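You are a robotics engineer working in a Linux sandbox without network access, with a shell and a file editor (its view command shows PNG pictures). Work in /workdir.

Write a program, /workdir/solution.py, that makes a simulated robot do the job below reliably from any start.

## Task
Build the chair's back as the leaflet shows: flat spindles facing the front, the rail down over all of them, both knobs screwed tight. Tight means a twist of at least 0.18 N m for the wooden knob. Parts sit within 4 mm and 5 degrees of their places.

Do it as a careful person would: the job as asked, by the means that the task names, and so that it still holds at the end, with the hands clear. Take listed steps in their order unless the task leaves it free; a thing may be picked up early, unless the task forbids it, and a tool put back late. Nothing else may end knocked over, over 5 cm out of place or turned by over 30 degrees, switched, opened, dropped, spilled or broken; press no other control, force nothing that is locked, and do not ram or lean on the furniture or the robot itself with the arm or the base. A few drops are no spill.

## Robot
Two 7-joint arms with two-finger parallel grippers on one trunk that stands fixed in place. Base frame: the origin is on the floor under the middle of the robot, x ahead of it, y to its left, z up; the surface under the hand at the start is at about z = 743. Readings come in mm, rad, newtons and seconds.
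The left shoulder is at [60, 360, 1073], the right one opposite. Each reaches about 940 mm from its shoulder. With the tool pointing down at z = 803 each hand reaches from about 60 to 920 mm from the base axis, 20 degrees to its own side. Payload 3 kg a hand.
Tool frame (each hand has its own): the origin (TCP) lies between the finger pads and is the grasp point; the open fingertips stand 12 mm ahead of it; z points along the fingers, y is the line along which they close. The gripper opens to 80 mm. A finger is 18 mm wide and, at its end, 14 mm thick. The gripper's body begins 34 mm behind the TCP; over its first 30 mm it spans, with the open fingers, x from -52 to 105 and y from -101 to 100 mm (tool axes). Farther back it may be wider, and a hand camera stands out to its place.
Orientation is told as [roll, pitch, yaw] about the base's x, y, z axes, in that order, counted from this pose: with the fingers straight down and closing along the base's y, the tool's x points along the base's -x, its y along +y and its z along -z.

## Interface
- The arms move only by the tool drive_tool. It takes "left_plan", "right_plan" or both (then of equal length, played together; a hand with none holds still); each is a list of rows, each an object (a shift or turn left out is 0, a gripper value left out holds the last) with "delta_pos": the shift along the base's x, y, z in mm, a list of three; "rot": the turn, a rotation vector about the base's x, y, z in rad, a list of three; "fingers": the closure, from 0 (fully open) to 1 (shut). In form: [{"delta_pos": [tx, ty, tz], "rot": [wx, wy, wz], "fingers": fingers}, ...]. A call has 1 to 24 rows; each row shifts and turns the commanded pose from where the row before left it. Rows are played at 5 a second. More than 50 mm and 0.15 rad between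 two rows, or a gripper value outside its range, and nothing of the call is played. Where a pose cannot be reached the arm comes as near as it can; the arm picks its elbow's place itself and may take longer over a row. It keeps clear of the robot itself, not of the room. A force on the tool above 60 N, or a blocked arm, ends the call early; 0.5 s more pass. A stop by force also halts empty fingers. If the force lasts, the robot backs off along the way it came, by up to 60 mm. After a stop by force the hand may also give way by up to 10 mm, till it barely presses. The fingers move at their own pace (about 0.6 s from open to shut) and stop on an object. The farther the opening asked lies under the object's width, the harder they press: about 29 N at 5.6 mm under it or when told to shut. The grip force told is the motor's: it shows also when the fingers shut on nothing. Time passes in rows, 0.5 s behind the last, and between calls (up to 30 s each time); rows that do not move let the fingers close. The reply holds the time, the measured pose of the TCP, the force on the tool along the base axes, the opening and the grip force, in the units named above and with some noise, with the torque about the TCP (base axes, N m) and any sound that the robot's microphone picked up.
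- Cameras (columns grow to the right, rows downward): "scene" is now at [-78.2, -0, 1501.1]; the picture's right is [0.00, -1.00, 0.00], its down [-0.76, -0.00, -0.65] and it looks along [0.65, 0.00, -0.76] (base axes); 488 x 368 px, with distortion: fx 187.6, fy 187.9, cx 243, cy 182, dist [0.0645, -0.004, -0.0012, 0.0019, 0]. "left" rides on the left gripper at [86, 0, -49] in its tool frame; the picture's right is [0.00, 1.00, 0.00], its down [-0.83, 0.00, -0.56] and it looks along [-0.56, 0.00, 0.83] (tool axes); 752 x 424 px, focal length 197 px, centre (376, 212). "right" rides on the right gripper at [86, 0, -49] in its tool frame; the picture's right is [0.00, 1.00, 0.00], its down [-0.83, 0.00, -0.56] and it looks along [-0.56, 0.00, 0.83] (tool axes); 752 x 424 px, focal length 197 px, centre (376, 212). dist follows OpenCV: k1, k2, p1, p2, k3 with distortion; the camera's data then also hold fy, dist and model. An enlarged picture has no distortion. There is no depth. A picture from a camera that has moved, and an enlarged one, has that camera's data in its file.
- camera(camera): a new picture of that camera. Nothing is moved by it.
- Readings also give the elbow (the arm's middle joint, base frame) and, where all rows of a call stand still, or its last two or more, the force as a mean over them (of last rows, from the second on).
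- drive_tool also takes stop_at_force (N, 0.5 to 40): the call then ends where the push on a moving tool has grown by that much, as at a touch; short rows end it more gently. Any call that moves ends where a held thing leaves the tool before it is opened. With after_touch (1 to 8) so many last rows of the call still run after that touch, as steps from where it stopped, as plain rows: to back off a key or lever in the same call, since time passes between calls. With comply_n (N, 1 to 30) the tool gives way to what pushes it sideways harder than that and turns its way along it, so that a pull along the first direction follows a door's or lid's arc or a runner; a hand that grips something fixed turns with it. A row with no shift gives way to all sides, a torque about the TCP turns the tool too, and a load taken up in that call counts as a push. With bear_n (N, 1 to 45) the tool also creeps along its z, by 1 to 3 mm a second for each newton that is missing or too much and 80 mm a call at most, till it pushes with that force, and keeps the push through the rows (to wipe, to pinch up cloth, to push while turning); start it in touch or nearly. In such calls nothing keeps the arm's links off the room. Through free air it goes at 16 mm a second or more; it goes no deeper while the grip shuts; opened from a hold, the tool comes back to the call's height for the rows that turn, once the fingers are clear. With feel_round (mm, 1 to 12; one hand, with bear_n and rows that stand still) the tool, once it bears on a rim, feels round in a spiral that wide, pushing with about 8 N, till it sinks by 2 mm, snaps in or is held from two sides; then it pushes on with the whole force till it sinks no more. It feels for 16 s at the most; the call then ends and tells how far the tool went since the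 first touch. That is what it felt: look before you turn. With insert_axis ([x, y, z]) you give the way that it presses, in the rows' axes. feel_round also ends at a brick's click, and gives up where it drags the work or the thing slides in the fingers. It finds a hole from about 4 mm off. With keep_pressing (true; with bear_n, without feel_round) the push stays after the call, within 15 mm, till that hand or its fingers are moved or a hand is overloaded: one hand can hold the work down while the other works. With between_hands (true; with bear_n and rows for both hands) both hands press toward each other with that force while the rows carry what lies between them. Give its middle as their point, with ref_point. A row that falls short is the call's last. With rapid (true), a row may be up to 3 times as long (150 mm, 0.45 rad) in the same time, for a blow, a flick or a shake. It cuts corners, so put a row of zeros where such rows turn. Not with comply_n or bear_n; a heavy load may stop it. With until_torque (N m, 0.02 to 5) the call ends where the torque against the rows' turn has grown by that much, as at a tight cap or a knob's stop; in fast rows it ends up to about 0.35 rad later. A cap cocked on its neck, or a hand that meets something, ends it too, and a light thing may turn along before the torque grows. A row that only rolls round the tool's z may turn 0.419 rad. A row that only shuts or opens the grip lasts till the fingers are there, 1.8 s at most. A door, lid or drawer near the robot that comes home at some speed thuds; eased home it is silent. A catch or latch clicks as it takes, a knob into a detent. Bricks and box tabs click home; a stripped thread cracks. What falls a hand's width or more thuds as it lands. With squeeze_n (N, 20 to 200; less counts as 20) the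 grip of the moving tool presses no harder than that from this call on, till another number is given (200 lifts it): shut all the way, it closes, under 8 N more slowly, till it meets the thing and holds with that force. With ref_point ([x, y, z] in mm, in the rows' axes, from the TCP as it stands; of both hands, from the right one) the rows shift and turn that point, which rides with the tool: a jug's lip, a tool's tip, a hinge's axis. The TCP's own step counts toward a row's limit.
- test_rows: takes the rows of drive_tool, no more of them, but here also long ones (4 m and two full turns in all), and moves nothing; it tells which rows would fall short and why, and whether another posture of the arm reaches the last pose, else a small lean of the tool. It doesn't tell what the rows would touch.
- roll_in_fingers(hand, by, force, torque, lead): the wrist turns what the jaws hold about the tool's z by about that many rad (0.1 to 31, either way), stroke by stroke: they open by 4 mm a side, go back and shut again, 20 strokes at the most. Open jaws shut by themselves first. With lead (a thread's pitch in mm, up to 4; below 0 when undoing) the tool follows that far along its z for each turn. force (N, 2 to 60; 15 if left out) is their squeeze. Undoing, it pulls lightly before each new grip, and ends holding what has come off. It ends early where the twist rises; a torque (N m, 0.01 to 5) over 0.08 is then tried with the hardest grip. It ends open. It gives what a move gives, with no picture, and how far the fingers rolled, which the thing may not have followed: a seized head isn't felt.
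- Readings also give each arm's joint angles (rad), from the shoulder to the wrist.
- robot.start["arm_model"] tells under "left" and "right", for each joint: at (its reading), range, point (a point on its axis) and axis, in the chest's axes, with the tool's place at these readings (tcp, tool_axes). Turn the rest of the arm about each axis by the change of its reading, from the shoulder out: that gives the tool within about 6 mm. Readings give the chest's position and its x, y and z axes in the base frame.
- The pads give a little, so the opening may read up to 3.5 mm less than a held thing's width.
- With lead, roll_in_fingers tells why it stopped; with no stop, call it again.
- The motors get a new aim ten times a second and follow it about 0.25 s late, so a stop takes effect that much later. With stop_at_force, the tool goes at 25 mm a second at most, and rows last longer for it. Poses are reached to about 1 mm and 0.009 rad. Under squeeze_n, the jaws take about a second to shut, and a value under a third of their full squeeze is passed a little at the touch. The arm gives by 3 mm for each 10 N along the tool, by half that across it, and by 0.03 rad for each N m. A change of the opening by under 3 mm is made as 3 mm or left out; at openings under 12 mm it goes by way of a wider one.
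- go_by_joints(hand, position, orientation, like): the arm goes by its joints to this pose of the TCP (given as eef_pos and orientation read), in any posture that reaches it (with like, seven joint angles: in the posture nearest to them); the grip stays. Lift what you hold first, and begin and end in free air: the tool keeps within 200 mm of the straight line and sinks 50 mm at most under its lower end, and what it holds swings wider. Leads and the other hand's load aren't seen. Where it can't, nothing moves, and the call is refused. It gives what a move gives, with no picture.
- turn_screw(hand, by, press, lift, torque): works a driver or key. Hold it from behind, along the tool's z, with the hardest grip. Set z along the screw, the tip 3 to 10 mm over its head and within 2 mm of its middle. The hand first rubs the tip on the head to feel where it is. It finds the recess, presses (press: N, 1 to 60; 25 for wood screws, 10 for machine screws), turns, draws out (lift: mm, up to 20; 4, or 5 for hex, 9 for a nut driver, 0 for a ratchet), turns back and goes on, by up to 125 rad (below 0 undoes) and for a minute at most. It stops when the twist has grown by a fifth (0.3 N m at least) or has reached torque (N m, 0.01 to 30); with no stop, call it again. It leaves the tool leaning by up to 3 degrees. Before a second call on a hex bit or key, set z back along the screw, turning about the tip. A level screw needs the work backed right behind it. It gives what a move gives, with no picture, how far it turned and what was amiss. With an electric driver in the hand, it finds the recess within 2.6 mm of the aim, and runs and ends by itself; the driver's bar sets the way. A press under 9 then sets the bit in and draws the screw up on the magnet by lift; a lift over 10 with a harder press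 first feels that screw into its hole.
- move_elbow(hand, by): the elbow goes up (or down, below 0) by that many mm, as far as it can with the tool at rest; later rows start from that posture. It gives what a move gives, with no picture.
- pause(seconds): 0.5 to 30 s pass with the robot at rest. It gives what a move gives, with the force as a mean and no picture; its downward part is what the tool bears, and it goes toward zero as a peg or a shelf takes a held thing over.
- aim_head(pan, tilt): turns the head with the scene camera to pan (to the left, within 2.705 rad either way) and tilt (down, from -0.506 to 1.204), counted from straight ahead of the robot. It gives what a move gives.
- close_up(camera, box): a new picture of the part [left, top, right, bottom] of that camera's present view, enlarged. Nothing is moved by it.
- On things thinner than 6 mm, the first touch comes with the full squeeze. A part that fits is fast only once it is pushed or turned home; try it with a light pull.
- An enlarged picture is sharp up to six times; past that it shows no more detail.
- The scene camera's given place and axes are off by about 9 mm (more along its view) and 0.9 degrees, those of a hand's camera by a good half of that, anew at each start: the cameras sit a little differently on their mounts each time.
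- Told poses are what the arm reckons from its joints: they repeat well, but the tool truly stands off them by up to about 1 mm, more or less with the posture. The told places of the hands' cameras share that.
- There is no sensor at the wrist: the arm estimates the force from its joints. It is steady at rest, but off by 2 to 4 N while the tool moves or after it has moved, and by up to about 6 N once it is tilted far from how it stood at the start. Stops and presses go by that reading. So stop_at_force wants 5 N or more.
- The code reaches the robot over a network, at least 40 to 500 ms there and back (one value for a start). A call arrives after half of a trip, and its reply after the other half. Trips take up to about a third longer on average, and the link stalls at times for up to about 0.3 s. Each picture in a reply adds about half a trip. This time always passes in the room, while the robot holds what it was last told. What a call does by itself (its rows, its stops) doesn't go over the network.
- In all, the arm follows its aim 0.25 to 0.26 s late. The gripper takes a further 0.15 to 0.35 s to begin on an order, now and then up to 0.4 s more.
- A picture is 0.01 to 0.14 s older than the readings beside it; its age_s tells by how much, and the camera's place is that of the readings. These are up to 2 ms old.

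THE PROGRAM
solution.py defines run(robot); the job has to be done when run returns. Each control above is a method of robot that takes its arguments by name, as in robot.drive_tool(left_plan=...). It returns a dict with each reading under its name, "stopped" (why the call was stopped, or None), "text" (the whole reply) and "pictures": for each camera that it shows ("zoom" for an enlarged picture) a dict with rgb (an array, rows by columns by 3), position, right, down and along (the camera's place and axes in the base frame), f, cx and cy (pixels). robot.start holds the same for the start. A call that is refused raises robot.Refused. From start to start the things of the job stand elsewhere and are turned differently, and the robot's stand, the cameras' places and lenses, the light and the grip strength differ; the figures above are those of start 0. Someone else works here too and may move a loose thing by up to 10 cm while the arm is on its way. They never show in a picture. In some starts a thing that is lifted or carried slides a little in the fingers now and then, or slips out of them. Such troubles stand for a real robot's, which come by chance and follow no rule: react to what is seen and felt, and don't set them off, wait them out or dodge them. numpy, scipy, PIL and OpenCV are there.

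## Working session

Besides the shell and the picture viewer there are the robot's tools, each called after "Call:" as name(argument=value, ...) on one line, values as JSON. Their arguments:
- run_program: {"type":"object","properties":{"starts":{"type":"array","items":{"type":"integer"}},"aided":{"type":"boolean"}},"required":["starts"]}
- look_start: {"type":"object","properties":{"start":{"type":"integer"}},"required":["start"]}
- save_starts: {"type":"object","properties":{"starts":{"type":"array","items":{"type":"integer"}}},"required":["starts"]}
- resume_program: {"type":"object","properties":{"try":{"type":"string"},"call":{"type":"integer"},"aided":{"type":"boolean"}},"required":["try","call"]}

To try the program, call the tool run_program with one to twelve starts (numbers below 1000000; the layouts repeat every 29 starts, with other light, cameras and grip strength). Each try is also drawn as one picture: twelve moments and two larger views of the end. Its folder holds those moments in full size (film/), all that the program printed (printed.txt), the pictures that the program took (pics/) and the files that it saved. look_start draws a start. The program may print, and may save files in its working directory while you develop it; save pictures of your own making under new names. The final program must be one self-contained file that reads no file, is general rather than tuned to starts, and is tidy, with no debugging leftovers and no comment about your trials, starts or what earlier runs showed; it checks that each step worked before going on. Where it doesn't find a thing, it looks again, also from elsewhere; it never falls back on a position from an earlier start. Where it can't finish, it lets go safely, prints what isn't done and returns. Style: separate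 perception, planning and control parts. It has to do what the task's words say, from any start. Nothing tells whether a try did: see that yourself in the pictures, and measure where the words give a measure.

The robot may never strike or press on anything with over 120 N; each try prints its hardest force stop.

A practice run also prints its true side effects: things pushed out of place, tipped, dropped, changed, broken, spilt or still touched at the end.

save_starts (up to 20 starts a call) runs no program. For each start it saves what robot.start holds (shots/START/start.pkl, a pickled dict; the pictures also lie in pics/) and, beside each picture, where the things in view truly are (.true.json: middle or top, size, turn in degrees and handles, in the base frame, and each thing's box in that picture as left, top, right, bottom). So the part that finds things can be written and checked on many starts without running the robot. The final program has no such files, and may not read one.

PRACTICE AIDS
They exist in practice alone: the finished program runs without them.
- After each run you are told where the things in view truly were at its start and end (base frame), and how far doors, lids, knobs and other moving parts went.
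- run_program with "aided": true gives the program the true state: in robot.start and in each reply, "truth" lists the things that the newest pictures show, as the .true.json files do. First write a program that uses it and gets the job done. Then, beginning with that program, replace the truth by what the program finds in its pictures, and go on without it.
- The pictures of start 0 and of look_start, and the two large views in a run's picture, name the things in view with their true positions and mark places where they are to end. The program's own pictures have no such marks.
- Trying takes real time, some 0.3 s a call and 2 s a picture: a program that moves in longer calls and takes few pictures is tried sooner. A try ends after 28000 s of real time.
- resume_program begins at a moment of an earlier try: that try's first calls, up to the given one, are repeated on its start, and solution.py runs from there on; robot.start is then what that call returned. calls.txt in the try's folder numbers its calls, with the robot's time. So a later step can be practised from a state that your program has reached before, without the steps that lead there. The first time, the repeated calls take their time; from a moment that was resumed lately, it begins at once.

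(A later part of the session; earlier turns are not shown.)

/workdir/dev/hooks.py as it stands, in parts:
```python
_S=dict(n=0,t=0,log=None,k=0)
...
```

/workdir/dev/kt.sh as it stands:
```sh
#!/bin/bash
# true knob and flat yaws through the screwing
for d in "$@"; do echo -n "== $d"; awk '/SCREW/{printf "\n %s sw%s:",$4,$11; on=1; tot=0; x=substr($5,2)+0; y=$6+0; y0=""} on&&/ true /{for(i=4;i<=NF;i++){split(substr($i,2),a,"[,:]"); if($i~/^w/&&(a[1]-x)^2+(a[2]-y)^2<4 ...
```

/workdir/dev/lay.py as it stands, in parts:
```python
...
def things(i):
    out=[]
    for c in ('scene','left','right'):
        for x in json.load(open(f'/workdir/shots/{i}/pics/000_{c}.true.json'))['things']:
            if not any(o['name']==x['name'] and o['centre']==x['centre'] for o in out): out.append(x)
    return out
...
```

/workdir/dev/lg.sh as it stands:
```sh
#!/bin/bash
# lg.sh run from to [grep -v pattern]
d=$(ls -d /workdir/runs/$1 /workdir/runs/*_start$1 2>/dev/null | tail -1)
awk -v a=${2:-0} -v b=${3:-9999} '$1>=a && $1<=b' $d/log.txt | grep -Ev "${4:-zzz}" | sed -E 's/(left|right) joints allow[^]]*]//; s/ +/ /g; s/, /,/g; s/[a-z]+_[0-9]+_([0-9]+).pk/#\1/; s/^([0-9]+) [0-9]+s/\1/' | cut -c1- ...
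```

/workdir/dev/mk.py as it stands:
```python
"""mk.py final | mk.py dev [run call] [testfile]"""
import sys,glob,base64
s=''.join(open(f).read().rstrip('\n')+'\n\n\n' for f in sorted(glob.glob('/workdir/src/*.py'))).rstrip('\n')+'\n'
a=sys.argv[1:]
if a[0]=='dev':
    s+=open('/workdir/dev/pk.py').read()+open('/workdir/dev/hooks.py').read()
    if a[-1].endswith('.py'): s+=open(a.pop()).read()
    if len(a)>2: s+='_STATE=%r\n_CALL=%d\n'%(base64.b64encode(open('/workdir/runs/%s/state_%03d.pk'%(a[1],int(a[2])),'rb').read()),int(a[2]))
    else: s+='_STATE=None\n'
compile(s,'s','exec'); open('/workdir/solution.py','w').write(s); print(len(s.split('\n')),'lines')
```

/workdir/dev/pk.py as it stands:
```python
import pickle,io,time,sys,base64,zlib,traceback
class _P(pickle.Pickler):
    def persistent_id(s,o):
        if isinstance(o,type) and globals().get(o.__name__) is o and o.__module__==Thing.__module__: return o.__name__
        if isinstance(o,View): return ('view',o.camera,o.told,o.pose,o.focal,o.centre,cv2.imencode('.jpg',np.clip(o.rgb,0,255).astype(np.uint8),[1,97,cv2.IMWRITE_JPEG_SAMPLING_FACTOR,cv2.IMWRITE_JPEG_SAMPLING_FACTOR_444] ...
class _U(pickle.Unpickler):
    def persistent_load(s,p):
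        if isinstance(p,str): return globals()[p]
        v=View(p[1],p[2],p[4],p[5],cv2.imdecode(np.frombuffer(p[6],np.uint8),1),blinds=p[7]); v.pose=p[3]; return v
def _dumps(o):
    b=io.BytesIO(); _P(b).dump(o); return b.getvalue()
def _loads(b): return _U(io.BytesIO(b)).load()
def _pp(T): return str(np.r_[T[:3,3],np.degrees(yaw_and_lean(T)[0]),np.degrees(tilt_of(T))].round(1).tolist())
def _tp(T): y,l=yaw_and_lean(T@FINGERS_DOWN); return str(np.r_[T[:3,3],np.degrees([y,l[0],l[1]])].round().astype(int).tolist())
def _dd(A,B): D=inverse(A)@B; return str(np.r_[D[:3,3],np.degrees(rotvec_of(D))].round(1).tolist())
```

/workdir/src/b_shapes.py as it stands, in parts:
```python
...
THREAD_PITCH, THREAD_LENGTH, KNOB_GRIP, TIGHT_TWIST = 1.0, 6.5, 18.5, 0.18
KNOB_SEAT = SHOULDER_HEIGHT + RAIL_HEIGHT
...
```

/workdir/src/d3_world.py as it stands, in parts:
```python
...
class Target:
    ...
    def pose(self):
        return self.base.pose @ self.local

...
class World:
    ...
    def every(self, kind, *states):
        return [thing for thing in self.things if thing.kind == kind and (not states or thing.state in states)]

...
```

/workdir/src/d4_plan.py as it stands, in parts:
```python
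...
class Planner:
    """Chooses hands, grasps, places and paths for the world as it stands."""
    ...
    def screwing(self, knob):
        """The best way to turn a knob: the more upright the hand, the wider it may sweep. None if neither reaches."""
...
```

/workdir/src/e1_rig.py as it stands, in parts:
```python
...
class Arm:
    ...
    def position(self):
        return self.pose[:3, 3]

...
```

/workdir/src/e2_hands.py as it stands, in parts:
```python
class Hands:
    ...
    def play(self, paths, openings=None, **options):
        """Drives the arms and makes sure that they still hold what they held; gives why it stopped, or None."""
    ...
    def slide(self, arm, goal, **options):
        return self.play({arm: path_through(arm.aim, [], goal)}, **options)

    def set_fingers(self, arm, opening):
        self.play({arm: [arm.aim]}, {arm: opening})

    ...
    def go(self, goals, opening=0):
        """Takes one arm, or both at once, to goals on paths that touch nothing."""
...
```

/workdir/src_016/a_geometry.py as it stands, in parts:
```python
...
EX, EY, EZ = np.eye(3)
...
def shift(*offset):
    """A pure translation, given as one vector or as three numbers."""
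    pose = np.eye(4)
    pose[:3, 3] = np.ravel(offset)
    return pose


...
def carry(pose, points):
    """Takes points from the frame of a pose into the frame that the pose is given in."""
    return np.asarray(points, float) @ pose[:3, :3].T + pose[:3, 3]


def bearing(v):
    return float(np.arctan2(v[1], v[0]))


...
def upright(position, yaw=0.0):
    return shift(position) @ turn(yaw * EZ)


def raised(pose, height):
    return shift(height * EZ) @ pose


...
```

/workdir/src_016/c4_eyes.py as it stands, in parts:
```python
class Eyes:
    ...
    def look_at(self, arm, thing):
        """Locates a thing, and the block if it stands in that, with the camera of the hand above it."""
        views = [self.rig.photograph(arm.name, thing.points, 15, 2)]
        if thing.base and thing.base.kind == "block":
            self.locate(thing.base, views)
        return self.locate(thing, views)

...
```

```bash
cd /workdir && cat src/a_geometry.py src/b_shapes.py
```

```text
"""Builds the back of a chair: three flat and four round spindles, the top rail and two knobs.

The file has five parts: geometry and the shapes of the things, perception, planning,
control, and the job itself. Lengths are in mm, angles in rad, poses are 4 x 4 matrices.
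"""
import heapq
import itertools
from contextlib import suppress
from copy import copy, deepcopy
from dataclasses import dataclass, field, replace
from functools import cached_property, partial

import cv2
import numpy as np
from numpy.linalg import inv as inverse
from scipy import ndimage
from scipy.optimize import least_squares
from scipy.spatial.transform import Rotation

# ======================================================================================
# Geometry
# ======================================================================================

EX, EY, EZ = np.eye(3)
HANDS = ("left", "right")
SIDE = {"left": 1.0, "right": -1.0}
OTHER = {"left": "right", "right": "left"}


def skew(v):
    return np.array([[0.0, -v[2], v[1]], [v[2], 0.0, -v[0]], [-v[1], v[0], 0.0]])


def unit(v):
    v = np.asarray(v, float)
    return v / np.maximum(np.linalg.norm(v, axis=-1, keepdims=True), 1e-9)


def wrap(angle, period=2 * np.pi):
    return (angle + period / 2) % period - period / 2


def shift(*offset):
    """A pure translation, given as one vector or as three numbers."""
    pose = np.eye(4)
    pose[:3, 3] = np.ravel(offset)
    return pose


def turn(rotvec):
    """A pure rotation, given as a rotation vector."""
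    pose = np.eye(4)
    pose[:3, :3] = cv2.Rodrigues(np.array(rotvec, float))[0]
    return pose


def rotvec_of(pose):
    return Rotation.from_matrix(pose[:3, :3]).as_rotvec()


def carry(pose, points):
    """Takes points from the frame of a pose into the frame that the pose is given in."""
    return np.asarray(points, float) @ pose[:3, :3].T + pose[:3, 3]


def bearing(v):
    return float(np.arctan2(v[1], v[0]))


def swing_to(axis):
    """The shortest rotation vector that takes z to the given direction."""
    across = np.array([-axis[1], axis[0], 0.0])
    if np.linalg.norm(across) < 1e-9:
        return np.pi * EX * (axis[2] < 0)
    return unit(across) * np.arctan2(np.linalg.norm(across), axis[2])


def yaw_and_lean(pose):
    """Splits a rotation into turn(yaw * z) @ turn(lean), with lean about a level axis."""
    lean = -swing_to(pose[2, :3])
    return bearing((pose @ turn(-lean))[:3, 0]), lean


def tilt_of(pose):
    return float(np.arccos(np.clip(pose[2, 2], -1, 1)))


def upright(position, yaw=0.0):
    return shift(position) @ turn(yaw * EZ)


def raised(pose, height):
    return shift(height * EZ) @ pose


def gap_between(a, b):
    """The distance and the angle between two poses."""
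    return float(np.linalg.norm(a[:3, 3] - b[:3, 3])), float(np.linalg.norm(rotvec_of(inverse(a) @ b)))


def is_near(a, b, distance, angle):
    return bool(np.less(gap_between(a, b), (distance, angle)).all())


def corners(low, high):
    return np.array(list(itertools.product(*zip(low, high))), float)


def ring(radius, height=0.0, count=24):
    angle = np.linspace(0, 2 * np.pi, count, endpoint=False)
    return np.c_[radius * np.cos(angle), radius * np.sin(angle), np.full(count, float(height))]


FINGERS_DOWN = turn(np.pi * EY)


# ======================================================================================
# The shapes of the things
# ======================================================================================

PARTS = {"flat": 3, "round": 4, "rail": 1, "knob": 2}  # how many of each, in the leaflet's order
NAMES = {"flat": "flat spindle", "round": "round spindle", "rail": "top rail", "knob": "knob"}
SPINDLES, SPINDLE_DEPTH = ("flat", "round"), 24.0
SEAT_THICKNESS, HOLE_RADIUS = 34.0, 6.9
SHOULDER_HEIGHT, POST_GRIP, STUD_HEIGHT = 150.0, 174.0, 199.0
RAIL_HEIGHT, RAIL_WIDTH = 36.0, 26.0
THREAD_PITCH, THREAD_LENGTH, KNOB_GRIP, TIGHT_TWIST = 1.0, 6.5, 18.5, 0.18
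KNOB_SEAT = SHOULDER_HEIGHT + RAIL_HEIGHT
BLOCK_HEIGHT, BLOCK_DEPTH = 35.0, 25.0
TABLE_HEIGHT = 743.0  # nominal; the true height follows from the seat once it is seen
ROUND_PROFILE = [(0, 4.4), (3, 5.9), (25, 5.8), (45, 8.3), (61, 9.45), (85, 6.0), (91.8, 7.9), (100, 5.73),
                 (165, 4.52), (183, 4.55), (188.3, 2.4)]
STUD_PROFILE = [(185, 2.9), (197, 2.9), (198.3, 1.9)]


def back_curve(x):
    """Points of the bow that holes, posts and rail follow; x runs along it, y to the rear."""
    x = np.asarray(x, float)
    return np.stack([x, -41.0 * (x / 178.0) ** 2, 0 * x], -1)


HOLES = back_curve(44.0 * np.arange(-3, 4))
POSTS = back_curve([-178.0, 178.0])
HOLE_KINDS = ("round", "flat", "round", "flat", "round", "flat", "round")
SOCKETS = {"seat": HOLES - SPINDLE_DEPTH * EZ, "block": np.outer(48.0 * np.arange(-3, 4), EX) - BLOCK_DEPTH * EZ}
PLACES = {"flat": SOCKETS["seat"], "round": SOCKETS["seat"], "rail": [SHOULDER_HEIGHT * EZ],
          "knob": POSTS + (KNOB_SEAT + THREAD_LENGTH) * EZ}
SEAT_MIDDLE = np.array([0.0, -155.0, 0.0])


@dataclass
class Shape:
    """For the cameras: bodies made of convex pieces, and hole mouths, traced every `grain` mm.
    For collisions: rounded boxes where it stands still, and balls where it is carried."""
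    bodies: list
    boxes: list
    balls: np.ndarray = None
    mouths: list = field(default_factory=list)
    grain: float = 2.0

    @cached_property
    def pieces(self):
        return sum(self.bodies, [])

    @cached_property
    def points(self):
        return np.vstack(self.pieces)

    @cached_property
    def middle(self):
        return (self.points.min(0) + self.points.max(0)) / 2


def turned(profile, at=(0.0, 0.0, 0.0)):
    """The convex pieces of a turned part, from its (height, radius) profile."""
    return [np.vstack([ring(r0, z0), ring(r1, z1)]) + at
            for (z0, r0), (z1, r1) in zip(profile, profile[1:]) if z1 > z0]


def box(low, high, radius=0.0, frame=np.eye(4)):
    low, high = np.array(low, float), np.array(high, float)
    return frame @ shift((low + high) / 2), (high - low) / 2 - radius, radius


def box_corners(frame, half, radius):
    return carry(frame, corners(-half - radius, half + radius))


def moved_boxes(pose, boxes):
    return [(pose @ frame, half, radius) for frame, half, radius in boxes]


class Obstacles:
    """Rounded boxes and the table, with the clearance that balls have from them."""

    def __init__(self, boxes, table):
        self.table = table
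        self.centres = np.array([frame[:3, 3] for frame, _, _ in boxes]).reshape(-1, 3)
        self.axes = np.array([frame[:3, :3] for frame, _, _ in boxes]).reshape(-1, 3, 3)
        self.halves = np.array([half for _, half, _ in boxes]).reshape(-1, 3)
        self.radii = np.array([radius for _, _, radius in boxes])
        self.bounds = np.einsum("kij,kj->ki", np.abs(self.axes), self.halves) + self.radii[:, None]

    def clearance(self, balls, enough=40.0):
        centres, radii = balls[:, :3], balls[:, 3]
        least = min(enough, (centres[:, 2] - radii).min() - self.table)
        offsets = centres[:, None] - self.centres
        i, k = np.nonzero(np.all(np.abs(offsets) < self.bounds + (radii + enough)[:, None, None], -1))
        if len(i) == 0:
            return least
        beyond = np.abs(np.einsum("ni,nij->nj", offsets[i, k], self.axes[k])) - self.halves[k]
        distance = np.linalg.norm(np.maximum(beyond, 0), axis=1) + np.minimum(beyond.max(1), 0)
        return min(least, (distance - radii[i] - self.radii[k]).min())


def moved_balls(pose, balls):
    return np.c_[carry(pose, balls[:, :3]), balls[:, 3]]


def rod(radius, foot, top, at=(0.0, 0.0, 0.0)):
    return box((-radius, -radius, foot), (radius, radius, top), 0.8 * min(radius, (top - foot) / 2), shift(at))


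def ball_grid(xs, ys, zs, radius):
    return np.array([(*centre, radius) for centre in itertools.product(xs, ys, zs)], float)


def round_spindle_shape():
    heights = np.arange(5.0, 186, 7.5)
    balls = np.c_[0 * heights, 0 * heights, heights, np.interp(heights, *np.array(ROUND_PROFILE).T)]
    return Shape([turned(ROUND_PROFILE)], [rod(9.3, 0, 100), rod(5.5, 100, 189)], balls)


def flat_spindle_shape():
    quarter = np.array([(4.65, 4.45, 62), (15.25, 4.45, 126.5), (3.8, 4.45, 154.3),
                        (3.95, 5.3, 62), (14.55, 5.3, 126.5), (3.1, 5.3, 153.6)])
    paddle = np.vstack([quarter * (x, y, 1) for x in (-1, 1) for y in (-1, 1)])
    pieces = turned([(0, 4.4), (3, 5.88), (64, 5.88)]) + [paddle] + turned([(152, 4.54), (183, 4.54), (188.3, 2.4)])
    balls = np.vstack([ball_grid([0], [0], np.arange(5.0, 186, 7.5), 5.5),
                       ball_grid([-10, 10], [0], [120, 128], 6), ball_grid([-5, 5], [0], [90, 105, 140], 6)])
    return Shape([pieces], [rod(5.8, 0, 189), box((-16, -6, 75), (16, 6, 150), 5)], balls)


def seat_shape():
    x = np.linspace(-188, 188, 25)
    flank = [(205, -41), (210, -150), (209, -195), (204, -298), (188, -328)]
    outline = np.vstack([back_curve(x)[:, :2] + (0, 28.6), flank, np.array(flank) * (-1, 1)])
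    bodies = [[np.vstack([np.c_[outline, np.full(len(outline), z)] for z in (0.5 - SEAT_THICKNESS, -2.0)])]]
    boxes = [box((-210, -329, -SEAT_THICKNESS), (210, -30, 0)), box((-170, -30, -SEAT_THICKNESS), (170, 5, 0)),
             box((-110, 0, -SEAT_THICKNESS), (110, 29, 0))]
    post = [(0, 12), (6, 12), (13, 8.3), (30, 14.8), (48, 16), (72, 9.5), (80, 12.5), (88, 8.8), (150, 11.8),
            (150, 5.3), (183.5, 5.3), (185, 4.3)] + STUD_PROFILE
    for at in POSTS:
        bodies.append(turned(post, at))
        boxes += [rod(16, 0, 85, at), rod(12, 85, 150, at), rod(5.5, 150, STUD_HEIGHT, at)]
    return Shape(bodies, boxes, mouths=[(at, HOLE_RADIUS) for at in HOLES], grain=3.5)


def rail_shape():
    section = [(0, y * side, z) for side in (-1, 1) for y, z in ((12, 0), (13, 1), (13, 34.5), (11.3, 36))]
    spine = back_curve(np.linspace(-199.5, 199.5, 21))
    pieces = [np.vstack([a + section, b + section]) for a, b in zip(spine, spine[1:])]
    boxes = [box((0, -13, 0), (np.linalg.norm(b - a), 13, RAIL_HEIGHT), 0, upright(a, bearing(b - a)))
             for a, b in zip(spine[::2], spine[2::2])]
    balls = np.vstack([np.c_[back_curve(np.linspace(-188, 188, 30)) + z * EZ, np.full(30, 13.0)] for z in (13, 23)])
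    return Shape([pieces], boxes, balls, [(at + RAIL_HEIGHT * EZ, 5.8) for at in POSTS], 4.0)


def knob_shape():
    profile = [(0, 11.1), (3, 10.9), (5.5, 8.9), (14.4, 15.4), (21.6, 14.2), (28.2, 5.9)]
    return Shape([turned(profile)], [rod(15.5, 0, 28)], ball_grid([0], [0], [14], 15), grain=1.0)


def block_shape():
    low, high = (-175, -30, -BLOCK_HEIGHT), (175, 30, 0)
    mouths = [(foot + BLOCK_DEPTH * EZ, HOLE_RADIUS) for foot in SOCKETS["block"]]
    return Shape([[corners(low, high)]], [box(low, high)], mouths=mouths)


SHAPES = {"round": round_spindle_shape(), "flat": flat_spindle_shape(), "seat": seat_shape(),
          "rail": rail_shape(), "knob": knob_shape(), "block": block_shape(),
          "stud": Shape([turned(STUD_PROFILE)], [], grain=0.4)}

# The ways in which each kind can rest on a level top, as the direction in its own frame that points up.
WAYS_UP = {"seat": [EZ], "block": [EZ], "rail": [EZ],
           "knob": [EZ, unit((0, 1, 0.32)), unit((0, 1, -0.12)), unit((0, 1, -1.34)), -EZ],
           "round": [unit((0, 1, -0.039))], "flat": [EY, unit((1, 0, 0.084))]}


def resting(kind, up, spot, yaw):
    """The pose of a thing that rests on a level top with its middle above `spot`."""
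    attitude = turn(yaw * EZ) @ turn(-swing_to(up))
    middle = carry(attitude, SHAPES[kind].middle)
    return shift(np.asarray(spot) - (*middle[:2], carry(attitude, SHAPES[kind].points)[:, 2].min())) @ attitude


PALM_BALLS = np.vstack([
    ball_grid([-8, 8], np.linspace(-86, 86, 15), [-50], 16),
    ball_grid([-15, 15], np.linspace(-86, 86, 11), [-68, -92], 17),
    [(92, 0, -61, 28), (55, 0, -86, 16), (-40, -10, -58, 16), (-40, 10, -58, 16), (10, -65, -135, 32)]])
CAMERA_BOX = box((30, -25, -98), (115, 25, -35))


def finger_balls(opening):
    """Balls that cover both fingers, in the tool's frame."""
    one = np.vstack([ball_grid([-6, 0, 6], [3, 11.5], [-2, 9], 3), ball_grid([-4, 4], [13], [-11], 6),
                     ball_grid([-4, 4], [17], [-20, -30], 7)]) + (0, opening / 2, 0, 0)
    return np.vstack([one, one * (1, -1, 1, 1)])


def hand_boxes(opening):
    """The parts of the hand that can hide things from a camera, in the tool's frame."""
    out = opening / 2
    finger = [((-9.5, out - 0.5, -7), (9.5, out + 15, 13)), ((-11, out + 7, -38), (11, out + 27, -7))]
    return [box(low, high, 0, turn(angle * EZ)) for low, high in finger for angle in (0, np.pi)] + [
        box((-31, -104, -110), (31, 104, -35))]


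@dataclass(eq=False)
class Thing:
    """A thing of the job. Its state is "loose", "standing" (in some hole), "held", "fitted" or "tight";
    `base` is the thing that bears it, and `place` the number of the hole or post."""
    kind: str
    pose: np.ndarray
    state: str = "loose"
    base: object = None
    place: int = None

    @property
    def shape(self):
        return SHAPES[self.kind]

    @property
    def points(self):
        return carry(self.pose, self.shape.points)

    @property
    def middle(self):
        return carry(self.pose, self.shape.middle)

    def pieces(self):
        return [carry(self.pose, piece) for piece in self.shape.pieces]

    def boxes(self):
        return moved_boxes(self.pose, self.shape.boxes)
```

```bash
cd /workdir && cat src/e1_rig.py; grep -n "SCREW" runs/022_start4/log.txt
```

```text
# ======================================================================================
# Control
# ======================================================================================


class Trouble(Exception):
    """A step did not come out as planned; the job looks again and tries anew."""


class Arm:
    """What is known of one arm: its readings, the pose it was told, and what it holds."""

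    def __init__(self, name, start):
        self.name = name
        chest = shift(start["chest position"])
        chest[:3, :3] = Rotation.from_matrix(np.array(start["chest axes"]).T).as_matrix()
        self.kinematics = Kinematics(start["arm_model"][name], chest)
        self.held, self.grasp = None, None
        self.missed = []
        self.read(start)
        self.aim = self.pose

    def read(self, reply):
        attitude = Rotation.from_euler("xyz", reply[f"{self.name}_orientation"]).as_rotvec()
        self.pose = shift(reply[f"{self.name}_eef_pos"]) @ turn(attitude) @ FINGERS_DOWN
        self.joints = np.array(reply[f"{self.name}_joint angles"], float)
        self.opening = reply[f"{self.name}_opening"]
        self.force = np.array(reply[f"{self.name}_wrist_force"], float)
        self.torque = np.array(reply[f"{self.name}_torque"], float)
        if self.held is not None:
            self.held.pose = self.pose @ self.grip

    def expect(self, aim):
        """Notes the pose that the arm was told, or the measured one if it stays off that with nothing in its way."""
        give = 0.3 * max(0.0, np.linalg.norm(self.force) - 3)
        self.aim = aim if is_near(aim, self.pose, 2.2 + give, 0.018) else self.pose

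    def hold(self, thing, grasp):
        self.held, self.grasp = thing, replace(grasp, cost=0.0)
        thing.pose, thing.state, thing.base, thing.place = self.pose @ self.grip, "held", None, None

    @property
    def grip(self):
        return self.grasp.grip

    @property
    def position(self):
        return self.pose[:3, 3]

    @property
    def elbow_lean(self):
        return abs(self.joints[2])

    def boxes(self):
        """Rounded boxes around the forearm, the hand and its camera."""
        balls = [(shift(ball[:3]), np.zeros(3), ball[3]) for ball in self.kinematics.balls(self.joints)]
        return balls + moved_boxes(self.pose, hand_boxes(self.opening) + [CAMERA_BOX])


class Rig:
    """The robot's controls and cameras, in terms of poses and views."""

    MAX_ROWS, MAX_ZOOM = 24, 6.0

    def __init__(self, robot):
        self.robot = robot
        self.arms = {name: Arm(name, robot.start) for name in HANDS}
        self.lenses = robot.start["pictures"]
        self.seats = {name: inverse(self.arms[name].pose) @ told_pose(self.lenses[name]) for name in HANDS}
        self.mounts = {name: np.eye(4) for name in self.lenses}

    def call(self, control, **arguments):
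        try:
            reply = getattr(self.robot, control)(**arguments)
        except self.robot.Refused as refusal:
            raise Trouble(f"{control} was refused: {refusal}") from None
        for arm in self.arms.values():
            if f"{arm.name}_eef_pos" in reply:
                arm.read(reply)
        return reply

    def drive(self, paths, openings=None, **options):
        """Plays a list of tool poses for each arm in `paths`; gives why it stopped, or None."""
        count = max(len(poses) for poses in paths.values())
        for first in range(0, count, self.MAX_ROWS):
            plans, aims = {}, {}
            for arm, poses in paths.items():
                rows, aim = [], arm.aim
                for i in range(first, min(count, first + self.MAX_ROWS)):
                    pose = poses[min(i, len(poses) - 1)]
                    rows.append({"delta_pos": (pose[:3, 3] - aim[:3, 3]).tolist(),
                                 "rot": rotvec_of(pose @ inverse(aim)).tolist()})
                    aim = pose
                if openings and arm in openings:
                    rows[0]["fingers"] = float(np.clip(1 - openings[arm] / 80, 0, 1))
                plans[f"{arm.name}_plan"], aims[arm] = rows, aim
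            stopped = self.call("drive_tool", **plans, **options)["stopped"]
            for arm, aim in aims.items():
                arm.expect(arm.pose if stopped or "bear_n" in options else aim)
            if stopped:
                return stopped
        return None

    def take_posture(self, arm, joints):
        """Brings an arm into another posture, while the tool ends where it is."""
        orientation = Rotation.from_matrix((arm.aim @ FINGERS_DOWN)[:3, :3]).as_euler("xyz")
        with suppress(Trouble):
            self.call("go_by_joints", hand=arm.name, position=arm.aim[:3, 3].tolist(),
                      orientation=orientation.tolist(), like=joints.tolist())
        arm.expect(arm.aim)

    def camera_at(self, name):
        lens = self.lenses[name]
        told = self.arms[name].pose @ self.seats[name] if name in HANDS else told_pose(lens)
        return View(name, told, lens["f"], (lens["cx"], lens["cy"]), lens["rgb"], self.mounts[name])

    def photograph(self, name, points, margin=10.0, tiles=1):
        """A view of the given points and `margin` mm around them, as sharp as so many pictures allow."""
        camera = self.camera_at(name)
        points = np.reshape(points, (-1, 3))
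        pixels = camera.project(points)
        border = (1.3 * margin * camera.focal / np.maximum(camera.depth(points), 40.0))[:, None]
        return self.photograph_box(name, (pixels - border).min(0), (pixels + border).max(0), tiles)

    def photograph_box(self, name, low, high, tiles):
        size = np.array(self.lenses[name]["rgb"].shape[1::-1], float)
        low = np.clip(low, 0, size - 1)
        high = np.clip(high, low + 1, size)

        def zoom_of(grid):
            return max(1.0, min(self.MAX_ZOOM, *(size / ((high - low) / grid + 4))))

        grids = [np.array(g) for g in itertools.product(range(1, tiles + 1), repeat=2) if g[0] * g[1] <= tiles]
        grid = max(grids, key=lambda g: zoom_of(g) * 0.9 ** g.prod())
        tile = np.minimum(np.ceil(size / zoom_of(grid)), size)
        span = np.minimum(np.maximum(high - low, tile), size)
        first = np.clip((low + high - span) / 2, 0, size - span)
        pictures = []
        for index in itertools.product(*map(range, grid)):
            corner = np.floor(first + np.array(index) * (span - tile) / np.maximum(grid - 1, 1))
            part = [int(n) for n in (*corner, *(corner + tile))]
            pictures.append(self.call("close_up", camera=name, box=part)["pictures"]["zoom"])
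        blinds = [part for arm in self.arms.values()
                  for part in (moved_boxes(arm.pose, hand_boxes(arm.opening)) if arm.name == name else arm.boxes())]
        return View(name, told_pose(pictures[-1]), *stitch(pictures), self.mounts[name], blinds)


204:269 374s SCREW left [587, 124, 984, -69, 0, 0] 1.9
308:501 721s SCREW right [565, -232, 983, 59, 0, 0] 1.9
```

```bash
cd /workdir && dev/lg.sh 022_start4 269 360 | head -60; echo ...; dev/lg.sh 022_start4 470 501 | tail -12; grep -o "w58[0-9],12[0-9]:[-0-9.]*" runs/022_start4/log.txt | tr '\n' ' '
```

```text
269 locate knob True 0.91/167 [0.1,0.1,0.6,0.0,0.0,-0.0] #51
269 -> fitted [586.5,124.4,965.9,-3.5,0.0]
269 SCREW left [587,124,984,-69,0,0] 1.9
270 . l[587,125,1029,-69,0,0] z1029.4 o41.4 F[0,0,0] T0.17 
272 locate knob True 0.94/170 [0.7,-0.6,-0.9,0.0,0.0,-0.0] #52
273 . stop l[587,124,983,-69,0,0] z982.8 o41.4 F[1,0,1] T-0.01 
275 true c467,-48:-93.0
276 true c467,-47:-94.0 f612,32:88.0 w587,123:32.0
277 twist 3.80/0.00
280 true w587,124:174.0
281 twist 3.80/0.01
284 true w587,124:-44.0
285 twist 3.80/0.02
287 true f617,-56:-93.0
288 true w587,124:99.0
289 true w587,124:98.0
289 twist 3.80/0.04
292 true f613,32:88.0 w587,124:-119.0
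293 true w587,124:-120.0
293 twist 3.80/-0.03
296 true w587,124:22.0
297 twist 3.80/-0.14
300 true w587,124:164.0
301 twist 3.80/-0.07
304 true w587,124:-54.0
305 twist 3.80/-0.01
308 true w587,124:88.0
309 twist 3.80/-0.10
311 true f602,-143:-94.0
312 true w587,124:13.0
313 true w587,124:-61.0
314 true w587,124:-115.0
315 twist 3.80/0.26
318 true w587,124:-117.0
318 . rapi unti l[587,124,977,33,0,0] z977.2 o29.0 F[0,1,1] T-0.17 stopped in row 3 (left hand): the torque grew by the amount asked; the commanded pose is now the measured one
319 twist 0.11/-0.13
323 twist 0.16/0.17
327 twist 0.16/0.08
331 twist 0.30/0.10
334 true w587,124:-118.0
335 twist 0.54/-0.04
339 twist 0.54/0.08
343 twist 0.54/0.13
346 true w587,124:-116.0
346 . rapi unti l[587,124,977,38,0,0] z977.4 o29.2 F[1,-1,0] T-0.15 stopped in row 3 (left hand): the torque grew by the amount asked; the commanded pose is now the measured one
347 twist 0.03/-0.16
351 twist 0.16/0.12
355 twist 0.16/0.04
359 twist 0.30/0.18
...
494 stud True 0.90/96 [1.2,-0.1,0.0,0.0,0.0,0.0] #56
494 inhand knob True 0.90/136 [-1.0,0.4,-1.2,-0.1,0.1,-0.0] 1 #57
495 true w564,-231:-2.0
496 true w566,-232:-2.0
496 . stop l[565,-232,989,-168,0,16] z989.0 o29.0 F[0,-1,-2] T-0.08 stopped in row 4 (left hand): the force on the tool changed by as much as was asked; the commanded pose now lies on the ro
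497 true w565,-232:-3.0
497 . stop l[564,-232,983,-169,0,16] z983.3 o29.2 F[-1,3,1] T0.02 
497 lower knob True [-0.0,-0.2,-1.7,-0.1,0.0,-0.2]
498 . l[564,-232,981,-169,0,15] z981.3 o51.3 F[1,0,-1] T0.01 
501 locate knob True 0.94/179 [-0.0,0.0,-0.5,0.0,0.0,-0.0] #58
501 -> fitted [565.5,-231.9,964.9,-168.6,0.0]
501 SCREW right [565,-232,983,59,0,0] 1.9
w588,123:-110.0 w586,125:-110.0 w587,123:-110.0 w587,123:32.0 w587,124:174.0 w587,124:-44.0 w587,124:99.0 w587,124:98.0 w587,124:-119.0 w587,124:-120.0 w587,124:22.0 w587,124:164.0 w587,124:-54.0 w587,124:88.0 w587,124:13.0 w587,124:-61.0 w587,124:-115.0 w587,124:-117.0 w587,124:-118.0 w587,124:-116.0 
```

```bash
cd /workdir && cat dev/test_knob.py dev/test_one.py; ls runs/022_start4/*.pk | grep state | tail -8; cat runs/017_start4/log.txt | tail -30 | cut -c1-200; cat runs/018_start4/log.txt | tail -30 | cut -c1-200
```

```text
def _test(job):
    H=job.hands; knob=job.world.every('knob','fitted')[0]; R=job.rig.robot
    p=Planner(job.world,job.arms).screwing(knob); arm=p.arm; M=p.middle
    def yaw():
        r=R.close_up(camera=arm.name,box=[300,150,450,280]); k=[t for t in r['truth'] if t['name']=='wooden knob' and t['centre'][2]>900][0]; return k['yaw']
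    def ang(): return bearing((arm.pose@inverse(M))[:3,0])
    def at(a,dz): return raised(upright(M[:3,3],a)@shift(-M[:3,3])@M,dz)
    H.go({arm:raised(M,45)},42); job.eyes.look_at(arm,knob); M=shift(carry(knob.pose,KNOB_GRIP*EZ)-M[:3,3])@M; H.slide(arm,M,stop_at_force=10); print('y0',yaw())
    for k in range(9): H.stroke(arm,raised(M,-0.6*k),1.9,0.38)
    H.stroke(arm,raised(M,-5.4),1.6,0.38); print('y',yaw())
    def sweep(a,b,pace,dz,loc=np.eye(4)):
        H.play({arm:[at(x,dz)@loc for x in np.linspace(ang(),a,int(abs(a-ang())/.3)+3)[1:]]},rapid=True); H.set_fingers(arm,0); o=arm.opening
        H.play({arm:[at(x,dz)@loc for x in np.linspace(a,b,int(abs(a-b)/pace)+2)[1:]]},rapid=True); t=arm.torque[2]; H.set_fingers(arm,42); return '%.2f/%s'%(t-arm.torque[2],yaw())
    def loosen():
        for k in range(8):
            y=yaw()
            if y>-102: return y
            d=np.radians(-100-y)/2+.05*k
            sweep(-d,d,.2,-15 if k>1 else -10)
        return yaw()
    for name,sw,pace,dz,loc in (('probe',.08,.04,-6.4,None),('probe deep',.08,.04,-11,None),('probe x5',.08,.04,-6.4,shift(5,0,0)),('probe pitch',.08,.04,-6.4,turn(.2*EY)),('probe roll',.08,.04,-6.4,turn(.15*EX)),('med',.3,.04,-6.4,None),('med fast',.3,.31,-6.4,None),('long',1.6,.14,-6.4,None),('long fast',1.6,.38,-6.4,None),('long deep',1.6,.14,-11,None),('long high',1.6,.14,-3,None)):
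        y=loosen(); print(name,y,*[sweep(sw,-sw,pace,dz,np.eye(4) if loc is None else loc) for k in range(4 if sw<.1 else 2)])
def _test(job):
    job.step(); job.wind_up=lambda:0
runs/022_start4/state_260.pk
runs/022_start4/state_269.pk
runs/022_start4/state_458.pk
runs/022_start4/state_480.pk
runs/022_start4/state_490.pk
runs/022_start4/state_501.pk
runs/022_start4/state_589.pk
runs/022_start4/state_612.pk
462 723s      . l[586,124,977,-52,0,0] z976.9 o29.2 F[-1,1,0] T-0.15 
463 726s      . rapi l[586,125,977,-86,0,0] z977.0 o29.2 F[0,0,0] T0.12 
465 728s      . l[586,125,977,-86,0,0] z977.0 o42.1 F[0,0,-1] T0.01 
467 732s      . l[586,124,980,-61,0,0] z980.4 o29.2 F[0,1,-1] T-0.16 
468 733s      . rapi l[586,125,981,-77,0,0] z980.8 o29.4 F[-1,0,1] T-0.02 
470 735s      . l[586,125,981,-77,0,0] z980.8 o42.3 F[-1,0,1] T-0.21 
472 738s      . l[586,124,981,-61,0,0] z980.8 o29.4 F[0,0,0] T-0.03 
473 739s      . rapi l[586,125,981,-77,0,0] z981.0 o29.4 F[-1,1,-1] T-0.03 
475 741s      . l[586,125,981,-77,0,0] z981.1 o42.6 F[0,0,-1] T-0.08 
477 744s      . l[586,124,975,-61,0,0] z974.7 o29.2 F[1,0,-1] T0.11 
478 745s      . rapi l[586,124,975,-77,0,0] z975.0 o29.7 F[1,0,0] T0.25 
480 747s      . l[586,124,975,-77,0,0] z975.0 o41.4 F[1,0,-1] T0.08 
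482 750s      . l[586,124,975,-61,0,0] z975.0 o29.4 F[0,0,-1] T0.12 
483 751s      . rapi l[586,125,975,-77,0,0] z975.2 o29.7 F[0,0,1] T0.22 
485 754s      . l[586,125,975,-77,0,0] z975.2 o41.4 F[0,0,0] T0.08 
487 757s      . l[586,124,971,-61,0,0] z971.3 o29.2 F[0,0,1] T-0.06 
488 758s      . rapi l[586,124,971,-77,0,0] z971.3 o29.4 F[0,0,0] T0.29 
490 760s      . l[586,125,972,-77,0,0] z971.5 o41.4 F[0,0,0] T0.1 
492 763s      . l[586,125,972,-61,0,0] z971.5 o29.2 F[1,-1,-1] T-0.02 
493 764s      . rapi l[586,124,972,-77,0,0] z971.6 o29.4 F[1,-1,-1] T0.13 
495 766s      . l[586,124,972,-77,0,0] z971.6 o41.4 F[1,-1,-1] T-0.05 
497 769s      . l[586,125,969,-61,0,0] z969.0 o30.1 F[0,0,0] T0.26 
498 770s      . rapi l[586,124,969,-76,0,0] z969.4 o29.9 F[0,0,1] T0.45 
500 773s      . l[586,124,968,-77,0,0] z968.5 o42.1 F[1,0,1] T0.07 
502 776s      . l[586,124,969,-61,0,0] z968.7 o30.4 F[-2,2,2] T-0.18 
503 777s      . rapi l[586,124,970,-76,0,0] z969.6 o30.1 F[0,-1,0] T0.36 
505 779s      . l[586,124,968,-77,0,0] z968.3 o42.1 F[0,-1,0] T0.05 
507 788s      . hand by forc torq lead l[586,125,977,-126,0,0] z977.0 o45.5 F[1,0,0] T-0.02 fingers rolled: 0.995 strokes: 1
508 791s    go failed left [420, 600, 1230, -63, 0, -23] at [419, 601, 1231, -120, 19, -13] [-0.19, -0.4, -0.47, 2.05, 0.22, 1.52, -2.74]
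508 791s END sel bll rof rof rof rof knf knl raf flf flf flf real 509 cpu 2
596 915s      . l[586,124,968,-54,0,0] z967.9 o42.1 F[0,-1,-1] T0.12 
597 917s      . rapi l[586,125,973,23,0,0] z972.7 o42.1 F[0,0,-1] T0.06 
598 918s      . l[586,125,973,23,0,0] z972.6 o28.3 F[-1,2,-1] T0.07 
599 924s      . rapi l[585,125,972,-160,0,0] z972.4 o29.7 F[1,0,-1] T-0.08 
600 925s      . l[585,125,972,-160,0,0] z972.4 o41.6 F[1,0,-1] T-0.07 
601 928s      . rapi l[585,124,973,23,0,0] z972.8 o41.6 F[-1,0,0] T0.07 
602 929s      . l[585,125,973,23,0,0] z972.6 o29.4 F[0,0,0] T0.09 
603 934s      . rapi l[585,125,972,-160,0,0] z972.4 o29.7 F[0,1,1] T0.19 
604 936s      . l[585,125,972,-160,0,0] z972.5 o41.6 F[1,0,0] T0.02 
605 938s      . rapi l[585,125,973,-78,0,0] z973.2 o41.6 F[2,1,0] T-0.11 
606 939s      . l[586,125,973,-78,0,0] z973.1 o29.4 F[3,1,0] T-0.07 
607 940s      . rapi l[586,125,973,-59,0,0] z973.1 o29.2 F[1,1,1] T-0.08 
608 941s      . l[586,125,973,-59,0,0] z973.2 o42.1 F[1,0,1] T0.03 
609 942s      . rapi l[586,125,973,-81,0,0] z973.2 o42.1 F[0,1,0] T-0.07 
610 944s      . l[586,125,973,-81,0,0] z973.1 o29.4 F[0,1,0] T0.0 
611 945s      . rapi l[586,125,973,-57,0,0] z973.1 o29.2 F[0,2,0] T-0.12 
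612 946s      . l[586,125,973,-57,0,0] z973.2 o42.1 F[1,1,-1] T0.01 
613 948s      . rapi l[586,126,968,-83,0,0] z968.2 o42.1 F[1,0,0] T0.11 
614 953s      . l[585,125,968,-82,-1,0] z968.3 o31.1 F[-2,-1,0] T0.43 
615 955s      . rapi l[586,124,969,-55,-1,0] z968.8 o31.1 F[0,-1,1] T-0.48 
616 956s      . l[586,124,969,-54,0,0] z968.7 o42.1 F[1,-1,0] T0.02 
617 958s      . rapi l[586,125,981,23,0,0] z980.7 o42.1 F[0,0,-1] T-0.01 
618 959s      . l[586,125,981,23,0,0] z980.8 o29.2 F[0,1,-1] T-0.02 
619 965s      . rapi l[585,125,981,-160,0,0] z980.9 o29.4 F[0,1,1] T0.09 
620 966s      . l[585,125,981,-160,0,0] z980.8 o42.6 F[0,0,-2] T0.08 
621 969s      . rapi l[586,125,981,23,0,0] z980.8 o42.6 F[1,2,-2] T0.07 
622 970s      . l[586,125,980,23,0,0] z980.5 o29.4 F[0,2,-2] T0.02 
623 976s      . rapi l[585,125,981,-160,0,0] z981.0 o29.4 F[-1,0,2] T0.13 
624 977s      . l[585,125,980,-160,0,0] z980.0 o42.6 F[0,0,0] T-0.01 
625 981s END sel bll rof rof rof rof knf knl raf flf flf flf real 1023 cpu 3
```

```bash
cd /workdir && cat runs/017_start4/printed.txt | cut -c1-250; echo; cat runs/018_start4/printed.txt | cut -c1-250; dev/kt.sh 020_start4
```

```text
y0 -110.0
y -98.0
sw0.08 n5 dz-6: a 0.08 -0.08 T -0.14 -0.15 | 0.02 -0.08 | -0.07 f27 o29.2 y-106.0
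sw0.08 n5 dz-6: a 0.08 -0.08 T -0.07 -0.08 | 0.10 0.03 | 0.00 f27 o29.4 y-109.0
sw0.08 n5 dz-6: a 0.08 -0.08 T -0.03 -0.06 | 0.07 0.10 | 0.03 f26 o29.2 y-110.0
sw0.08 n5 dz-6: a 0.08 -0.07 T 0.02 0.00 | 0.08 0.02 | 0.01 f26 o29.2 y-110.0
sw0.08 n5 dz-6: a 0.08 -0.07 T 0.00 -0.01 | 0.10 0.02 | -0.04 f27 o29.2 y-110.0
sw0.08 n5 dz-6: a 0.08 -0.07 T -0.12 -0.11 | 0.10 0.06 | -0.01 f27 o29.2 y-110.0
sw0.14 n2 dz-6: a 0.14 -0.14 T -0.03 -0.16 | -0.06 0.02 | -0.07 f27 o29.4 y-111.0
sw0.30 n2 dz-6: a 0.30 -0.30 T -0.03 -0.08 | 0.00 -0.01 | -0.04 f27 o29.2 y-119.0
sw0.30 n12 dz-6: a 0.30 -0.30 T -0.04 -0.15 | 0.12 -0.04 | 0.01 f27 o29.2 y-119.0
sw0.14 n3 dz-3: a 0.14 -0.13 T -0.06 -0.16 | -0.02 -0.15 | -0.21 f26 o29.2 y-119.0
sw0.14 n3 dz-3: a 0.14 -0.13 T -0.06 -0.03 | -0.03 0.01 | -0.08 f27 o29.4 y-119.0
sw0.14 n3 dz-9: a 0.14 -0.13 T 0.07 0.11 | 0.25 0.20 | 0.08 f27 o29.2 y-119.0
sw0.14 n3 dz-9: a 0.14 -0.14 T 0.06 0.12 | 0.22 0.16 | 0.08 f27 o29.4 y-119.0
sw0.14 n3 dz-12: a 0.14 -0.14 T -0.05 -0.06 | 0.29 0.19 | 0.10 f27 o29.2 y-119.0
sw0.14 n3 dz-12: a 0.15 -0.13 T -0.09 -0.02 | 0.13 0.08 | -0.05 f28 o29.2 y-120.0
sw0.14 n3 dz-15: a 0.14 -0.13 T 0.15 0.26 | 0.45 0.15 | 0.07 f27 o30.1 y-129.0
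sw0.14 n3 dz-15: a 0.14 -0.12 T 0.06 -0.18 | 0.36 0.15 | 0.05 f27 o30.4 y-130.0
['fingers rolled: 0.995', 'strokes: 1'] -131.0
Not done: 2 x knob.

y0 -110.0
y -96.0
probe -96.0 0.07/-104.0 0.13/-109.0 0.04/-110.0 0.12/-110.0
probe deep -100.0 0.14/-107.0 0.14/-109.0 0.14/-110.0 0.08/-110.0
probe x5 -100.0 0.10/-107.0 0.12/-109.0 0.16/-109.0 0.15/-110.0
probe pitch -100.0 0.06/-107.0 0.16/-109.0 0.15/-110.0 0.08/-110.0
probe roll -100.0 0.03/-105.0 0.02/-107.0 0.08/-110.0 -0.01/-111.0
med -100.0 0.18/-114.0 0.19/-117.0
med fast -95.0 0.16/-116.0 0.10/-120.0
long -95.0 0.14/-119.0 0.13/-119.0
long fast -93.0 0.18/-120.0 0.16/-120.0
long deep -94.0 -0.01/-118.0 0.17/-119.0
long high -93.0 0.01/-119.0 0.14/-119.0
Not done: 2 x knob.
== 020_start4
 left sw1.9: from -110 f-92 f88 f-92 f88 f-92 f-92 L0.31@7 0.21@7 0.06@7 0.15@7 0.13@7 f-92 L0.25@10 L0.24@10 0.21@10 0.12@10 0.08@10 0.09@10 L0.16@11 0.09@11 0.15@11 0.17@11 0.16@11 L0.10@11 0.20@11 0.06@11 0.16@11 0.17@11
 right sw1.9: from 1 f-92 S-0.15@4 0.27@10 0.12@10 0.15@10 0.20@10 L0.18@10 L0.10@12 0.19@12 0.29@12 0.03@12 0.13@12 L0.11@12 0.27@12 0.24@13 0.20@13 0.24@13 L0.16@17 0.20@17 0.22@17 0.11@18 0.35@18
```

```bash
cd /workdir && cat > dev/test_knob.py <<'E'
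def _test(job):
    H=job.hands; knob=job.world.every('knob','tight')[0]; R=job.rig.robot; job.wind_up=lambda:0
    k2=replace(knob,pose=raised(knob.pose,6.5)); job.world.things[job.world.things.index(knob)]=k2
    p=Planner(job.world,job.arms).screwing(k2); job.world.things[job.world.things.index(k2)]=knob; arm=p.arm; M=p.middle
    def yaw():
        r=R.close_up(camera=arm.name,box=[300,150,450,280]); k=[t for t in r['truth'] if t['name']=='wooden knob' and t['centre'][2]>900][0]; _S['kk']=k; return k['yaw']
    def ang(): return bearing((arm.pose@inverse(M))[:3,0])
    def at(a,dz): return raised(upright(M[:3,3],a)@shift(-M[:3,3])@M,dz)
    H.go({arm:raised(M,45)},42); job.eyes.look_at(arm,knob); M=shift(carry(knob.pose,KNOB_GRIP*EZ)-M[:3,3])@M; H.slide(arm,M,stop_at_force=10); print('y0',yaw(),_S['kk'],'knob z',knob.pose[2,3],'seat',job.world.seat.pose[2,3]+KNOB_SEAT)
    M=raised(M,-KNOB_GRIP)
    for h in (12,11,10,9,8,7,6):
        H.play({arm:[at(0,h)]*3}); print(h,arm.position[2].round(1),arm.force)
        if arm.force[2]>5: break
    H.play({arm:[at(0,14)]})
    def sweep(a,b,pace,dz):
        H.play({arm:[at(x,dz) for x in np.linspace(ang(),a,int(abs(a-ang())/.3)+3)[1:]]},rapid=True); H.set_fingers(arm,0); o=arm.opening
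        H.play({arm:[at(x,dz) for x in np.linspace(a,b,int(abs(a-b)/pace)+2)[1:]]},rapid=True); t=arm.torque[2]; H.set_fingers(arm,42); return '%.2f/%d/o%.1f'%(t-arm.torque[2],-110-yaw(),o)
    def loosen():
        for k in range(5):
            y=yaw()
            if y>-112: return -110-y
            d=np.radians(-108-y)/2+.05*k
            sweep(-d,d,.1,10.5)
        return -110-yaw()
    for h in (14,13,12,11,10.3):
        y=loosen(); print(h,y,*[sweep(.12,-.12,.06,h) for k in range(3)],arm.position[2].round(1))
E
python3 dev/mk.py dev 022_start4 458 dev/test_knob.py
```

```text
2463 lines
```

Call:
resume_program(try="022_start4", call=458, aided=true)

```text
start 4: the program ran to its end; ended at 774 s after 111 calls; force stops 0; side effects: none; picture: runs/023_start4/film.png
truly, at the start (base frame, mm): chair seat middle [467.0, -48.0, 854.0], turned -94.0 degrees; round spindle middle [317.0, -307.0, 841.0], turned -99.0 degrees; flat spindle middle [506.0, -336.0, 841.0], turned -123.0 degrees; round spindle middle [364.0, -314.0, 841.0], turned -99.0 degrees; flat spindle middle [554.0, -343.0, 841.0], turned -99.0 degrees; round spindle middle [412.0, -321.0, 841.0], turned -99.0 degrees; flat spindle middle [694.0, -346.0, 743.0], turned -5.0 degrees; round spindle middle [459.0, -328.0, 841.0], turned -99.0 degrees; top rail middle [567.0, 248.0, 755.0], turned -8.0 degrees; wooden knob middle [360.0, 364.0, 751.0], turned 165.0 degrees; wooden knob middle [595.0, 371.0, 751.0], turned -106.0 degrees; spindle block middle [459.0, -328.0, 754.0], turned -9.0 degrees; leaflet middle [898.0, 328.0, 870.0], turned -96.0 degrees
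truly, at the end (base frame, mm): chair seat middle [467.0, -47.0, 854.0], turned -94.0 degrees; round spindle middle [603.0, 77.0, 841.0], turned -79.0 degrees; flat spindle middle [617.0, -56.0, 841.0], turned -93.0 degrees; round spindle middle [618.0, -12.0, 841.0], turned -79.0 degrees; flat spindle middle [602.0, -144.0, 841.0], turned -94.0 degrees; round spindle middle [612.0, -100.0, 841.0], turned -94.0 degrees; flat spindle middle [613.0, 32.0, 841.0], turned 88.0 degrees; round spindle middle [586.0, -187.0, 841.0], turned -94.0 degrees; top rail middle [590.0, -55.0, 940.0], turned -94.0 degrees; wooden knob middle [360.0, 364.0, 751.0], turned 165.0 degrees; wooden knob middle [588.0, 124.0, 972.0], turned -130.0 degrees; leaflet middle [898.0, 328.0, 870.0], turned -96.0 degrees
y0 -118.0 {'name': 'wooden knob', 'centre': [587.0, 124.0, 972.0], 'size': [31.0, 31.0, 28.0], 'yaw': -118.0, 'tilt': 0, 'foot_top_z': [958.0, 986.0]} knob z 959.1836762608028 seat 958.7851145366133
12 971.1 [-0.8 -0.6 -0.5]
11 970.2 [-0.9 -0.3 -0.6]
10 969.2 [-0.9 -0.4 -0.5]
9 968.4 [-0.9 -0.4 -0.6]
8 967.2 [-1.  -0.6 -0.5]
7 966.3 [-1.3 -0.5  0. ]
6 965.1 [-1.   0.1 -0.1]
14 -1.0 0.13/3/o29.4 0.12/3/o29.4 0.12/3/o29.4 973.4
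13 -2.0 0.11/1/o29.4 0.12/1/o29.4 0.16/1/o29.4 972.1
12 1.0 0.15/1/o29.4 0.16/1/o29.4 0.07/1/o29.4 971.1
11 1.0 0.06/4/o29.7 0.29/7/o29.7 0.07/13/o29.7 970.3
10.3 0.0 0.31/8/o29.9 0.20/15/o29.9 0.36/20/o29.9 969.4
```

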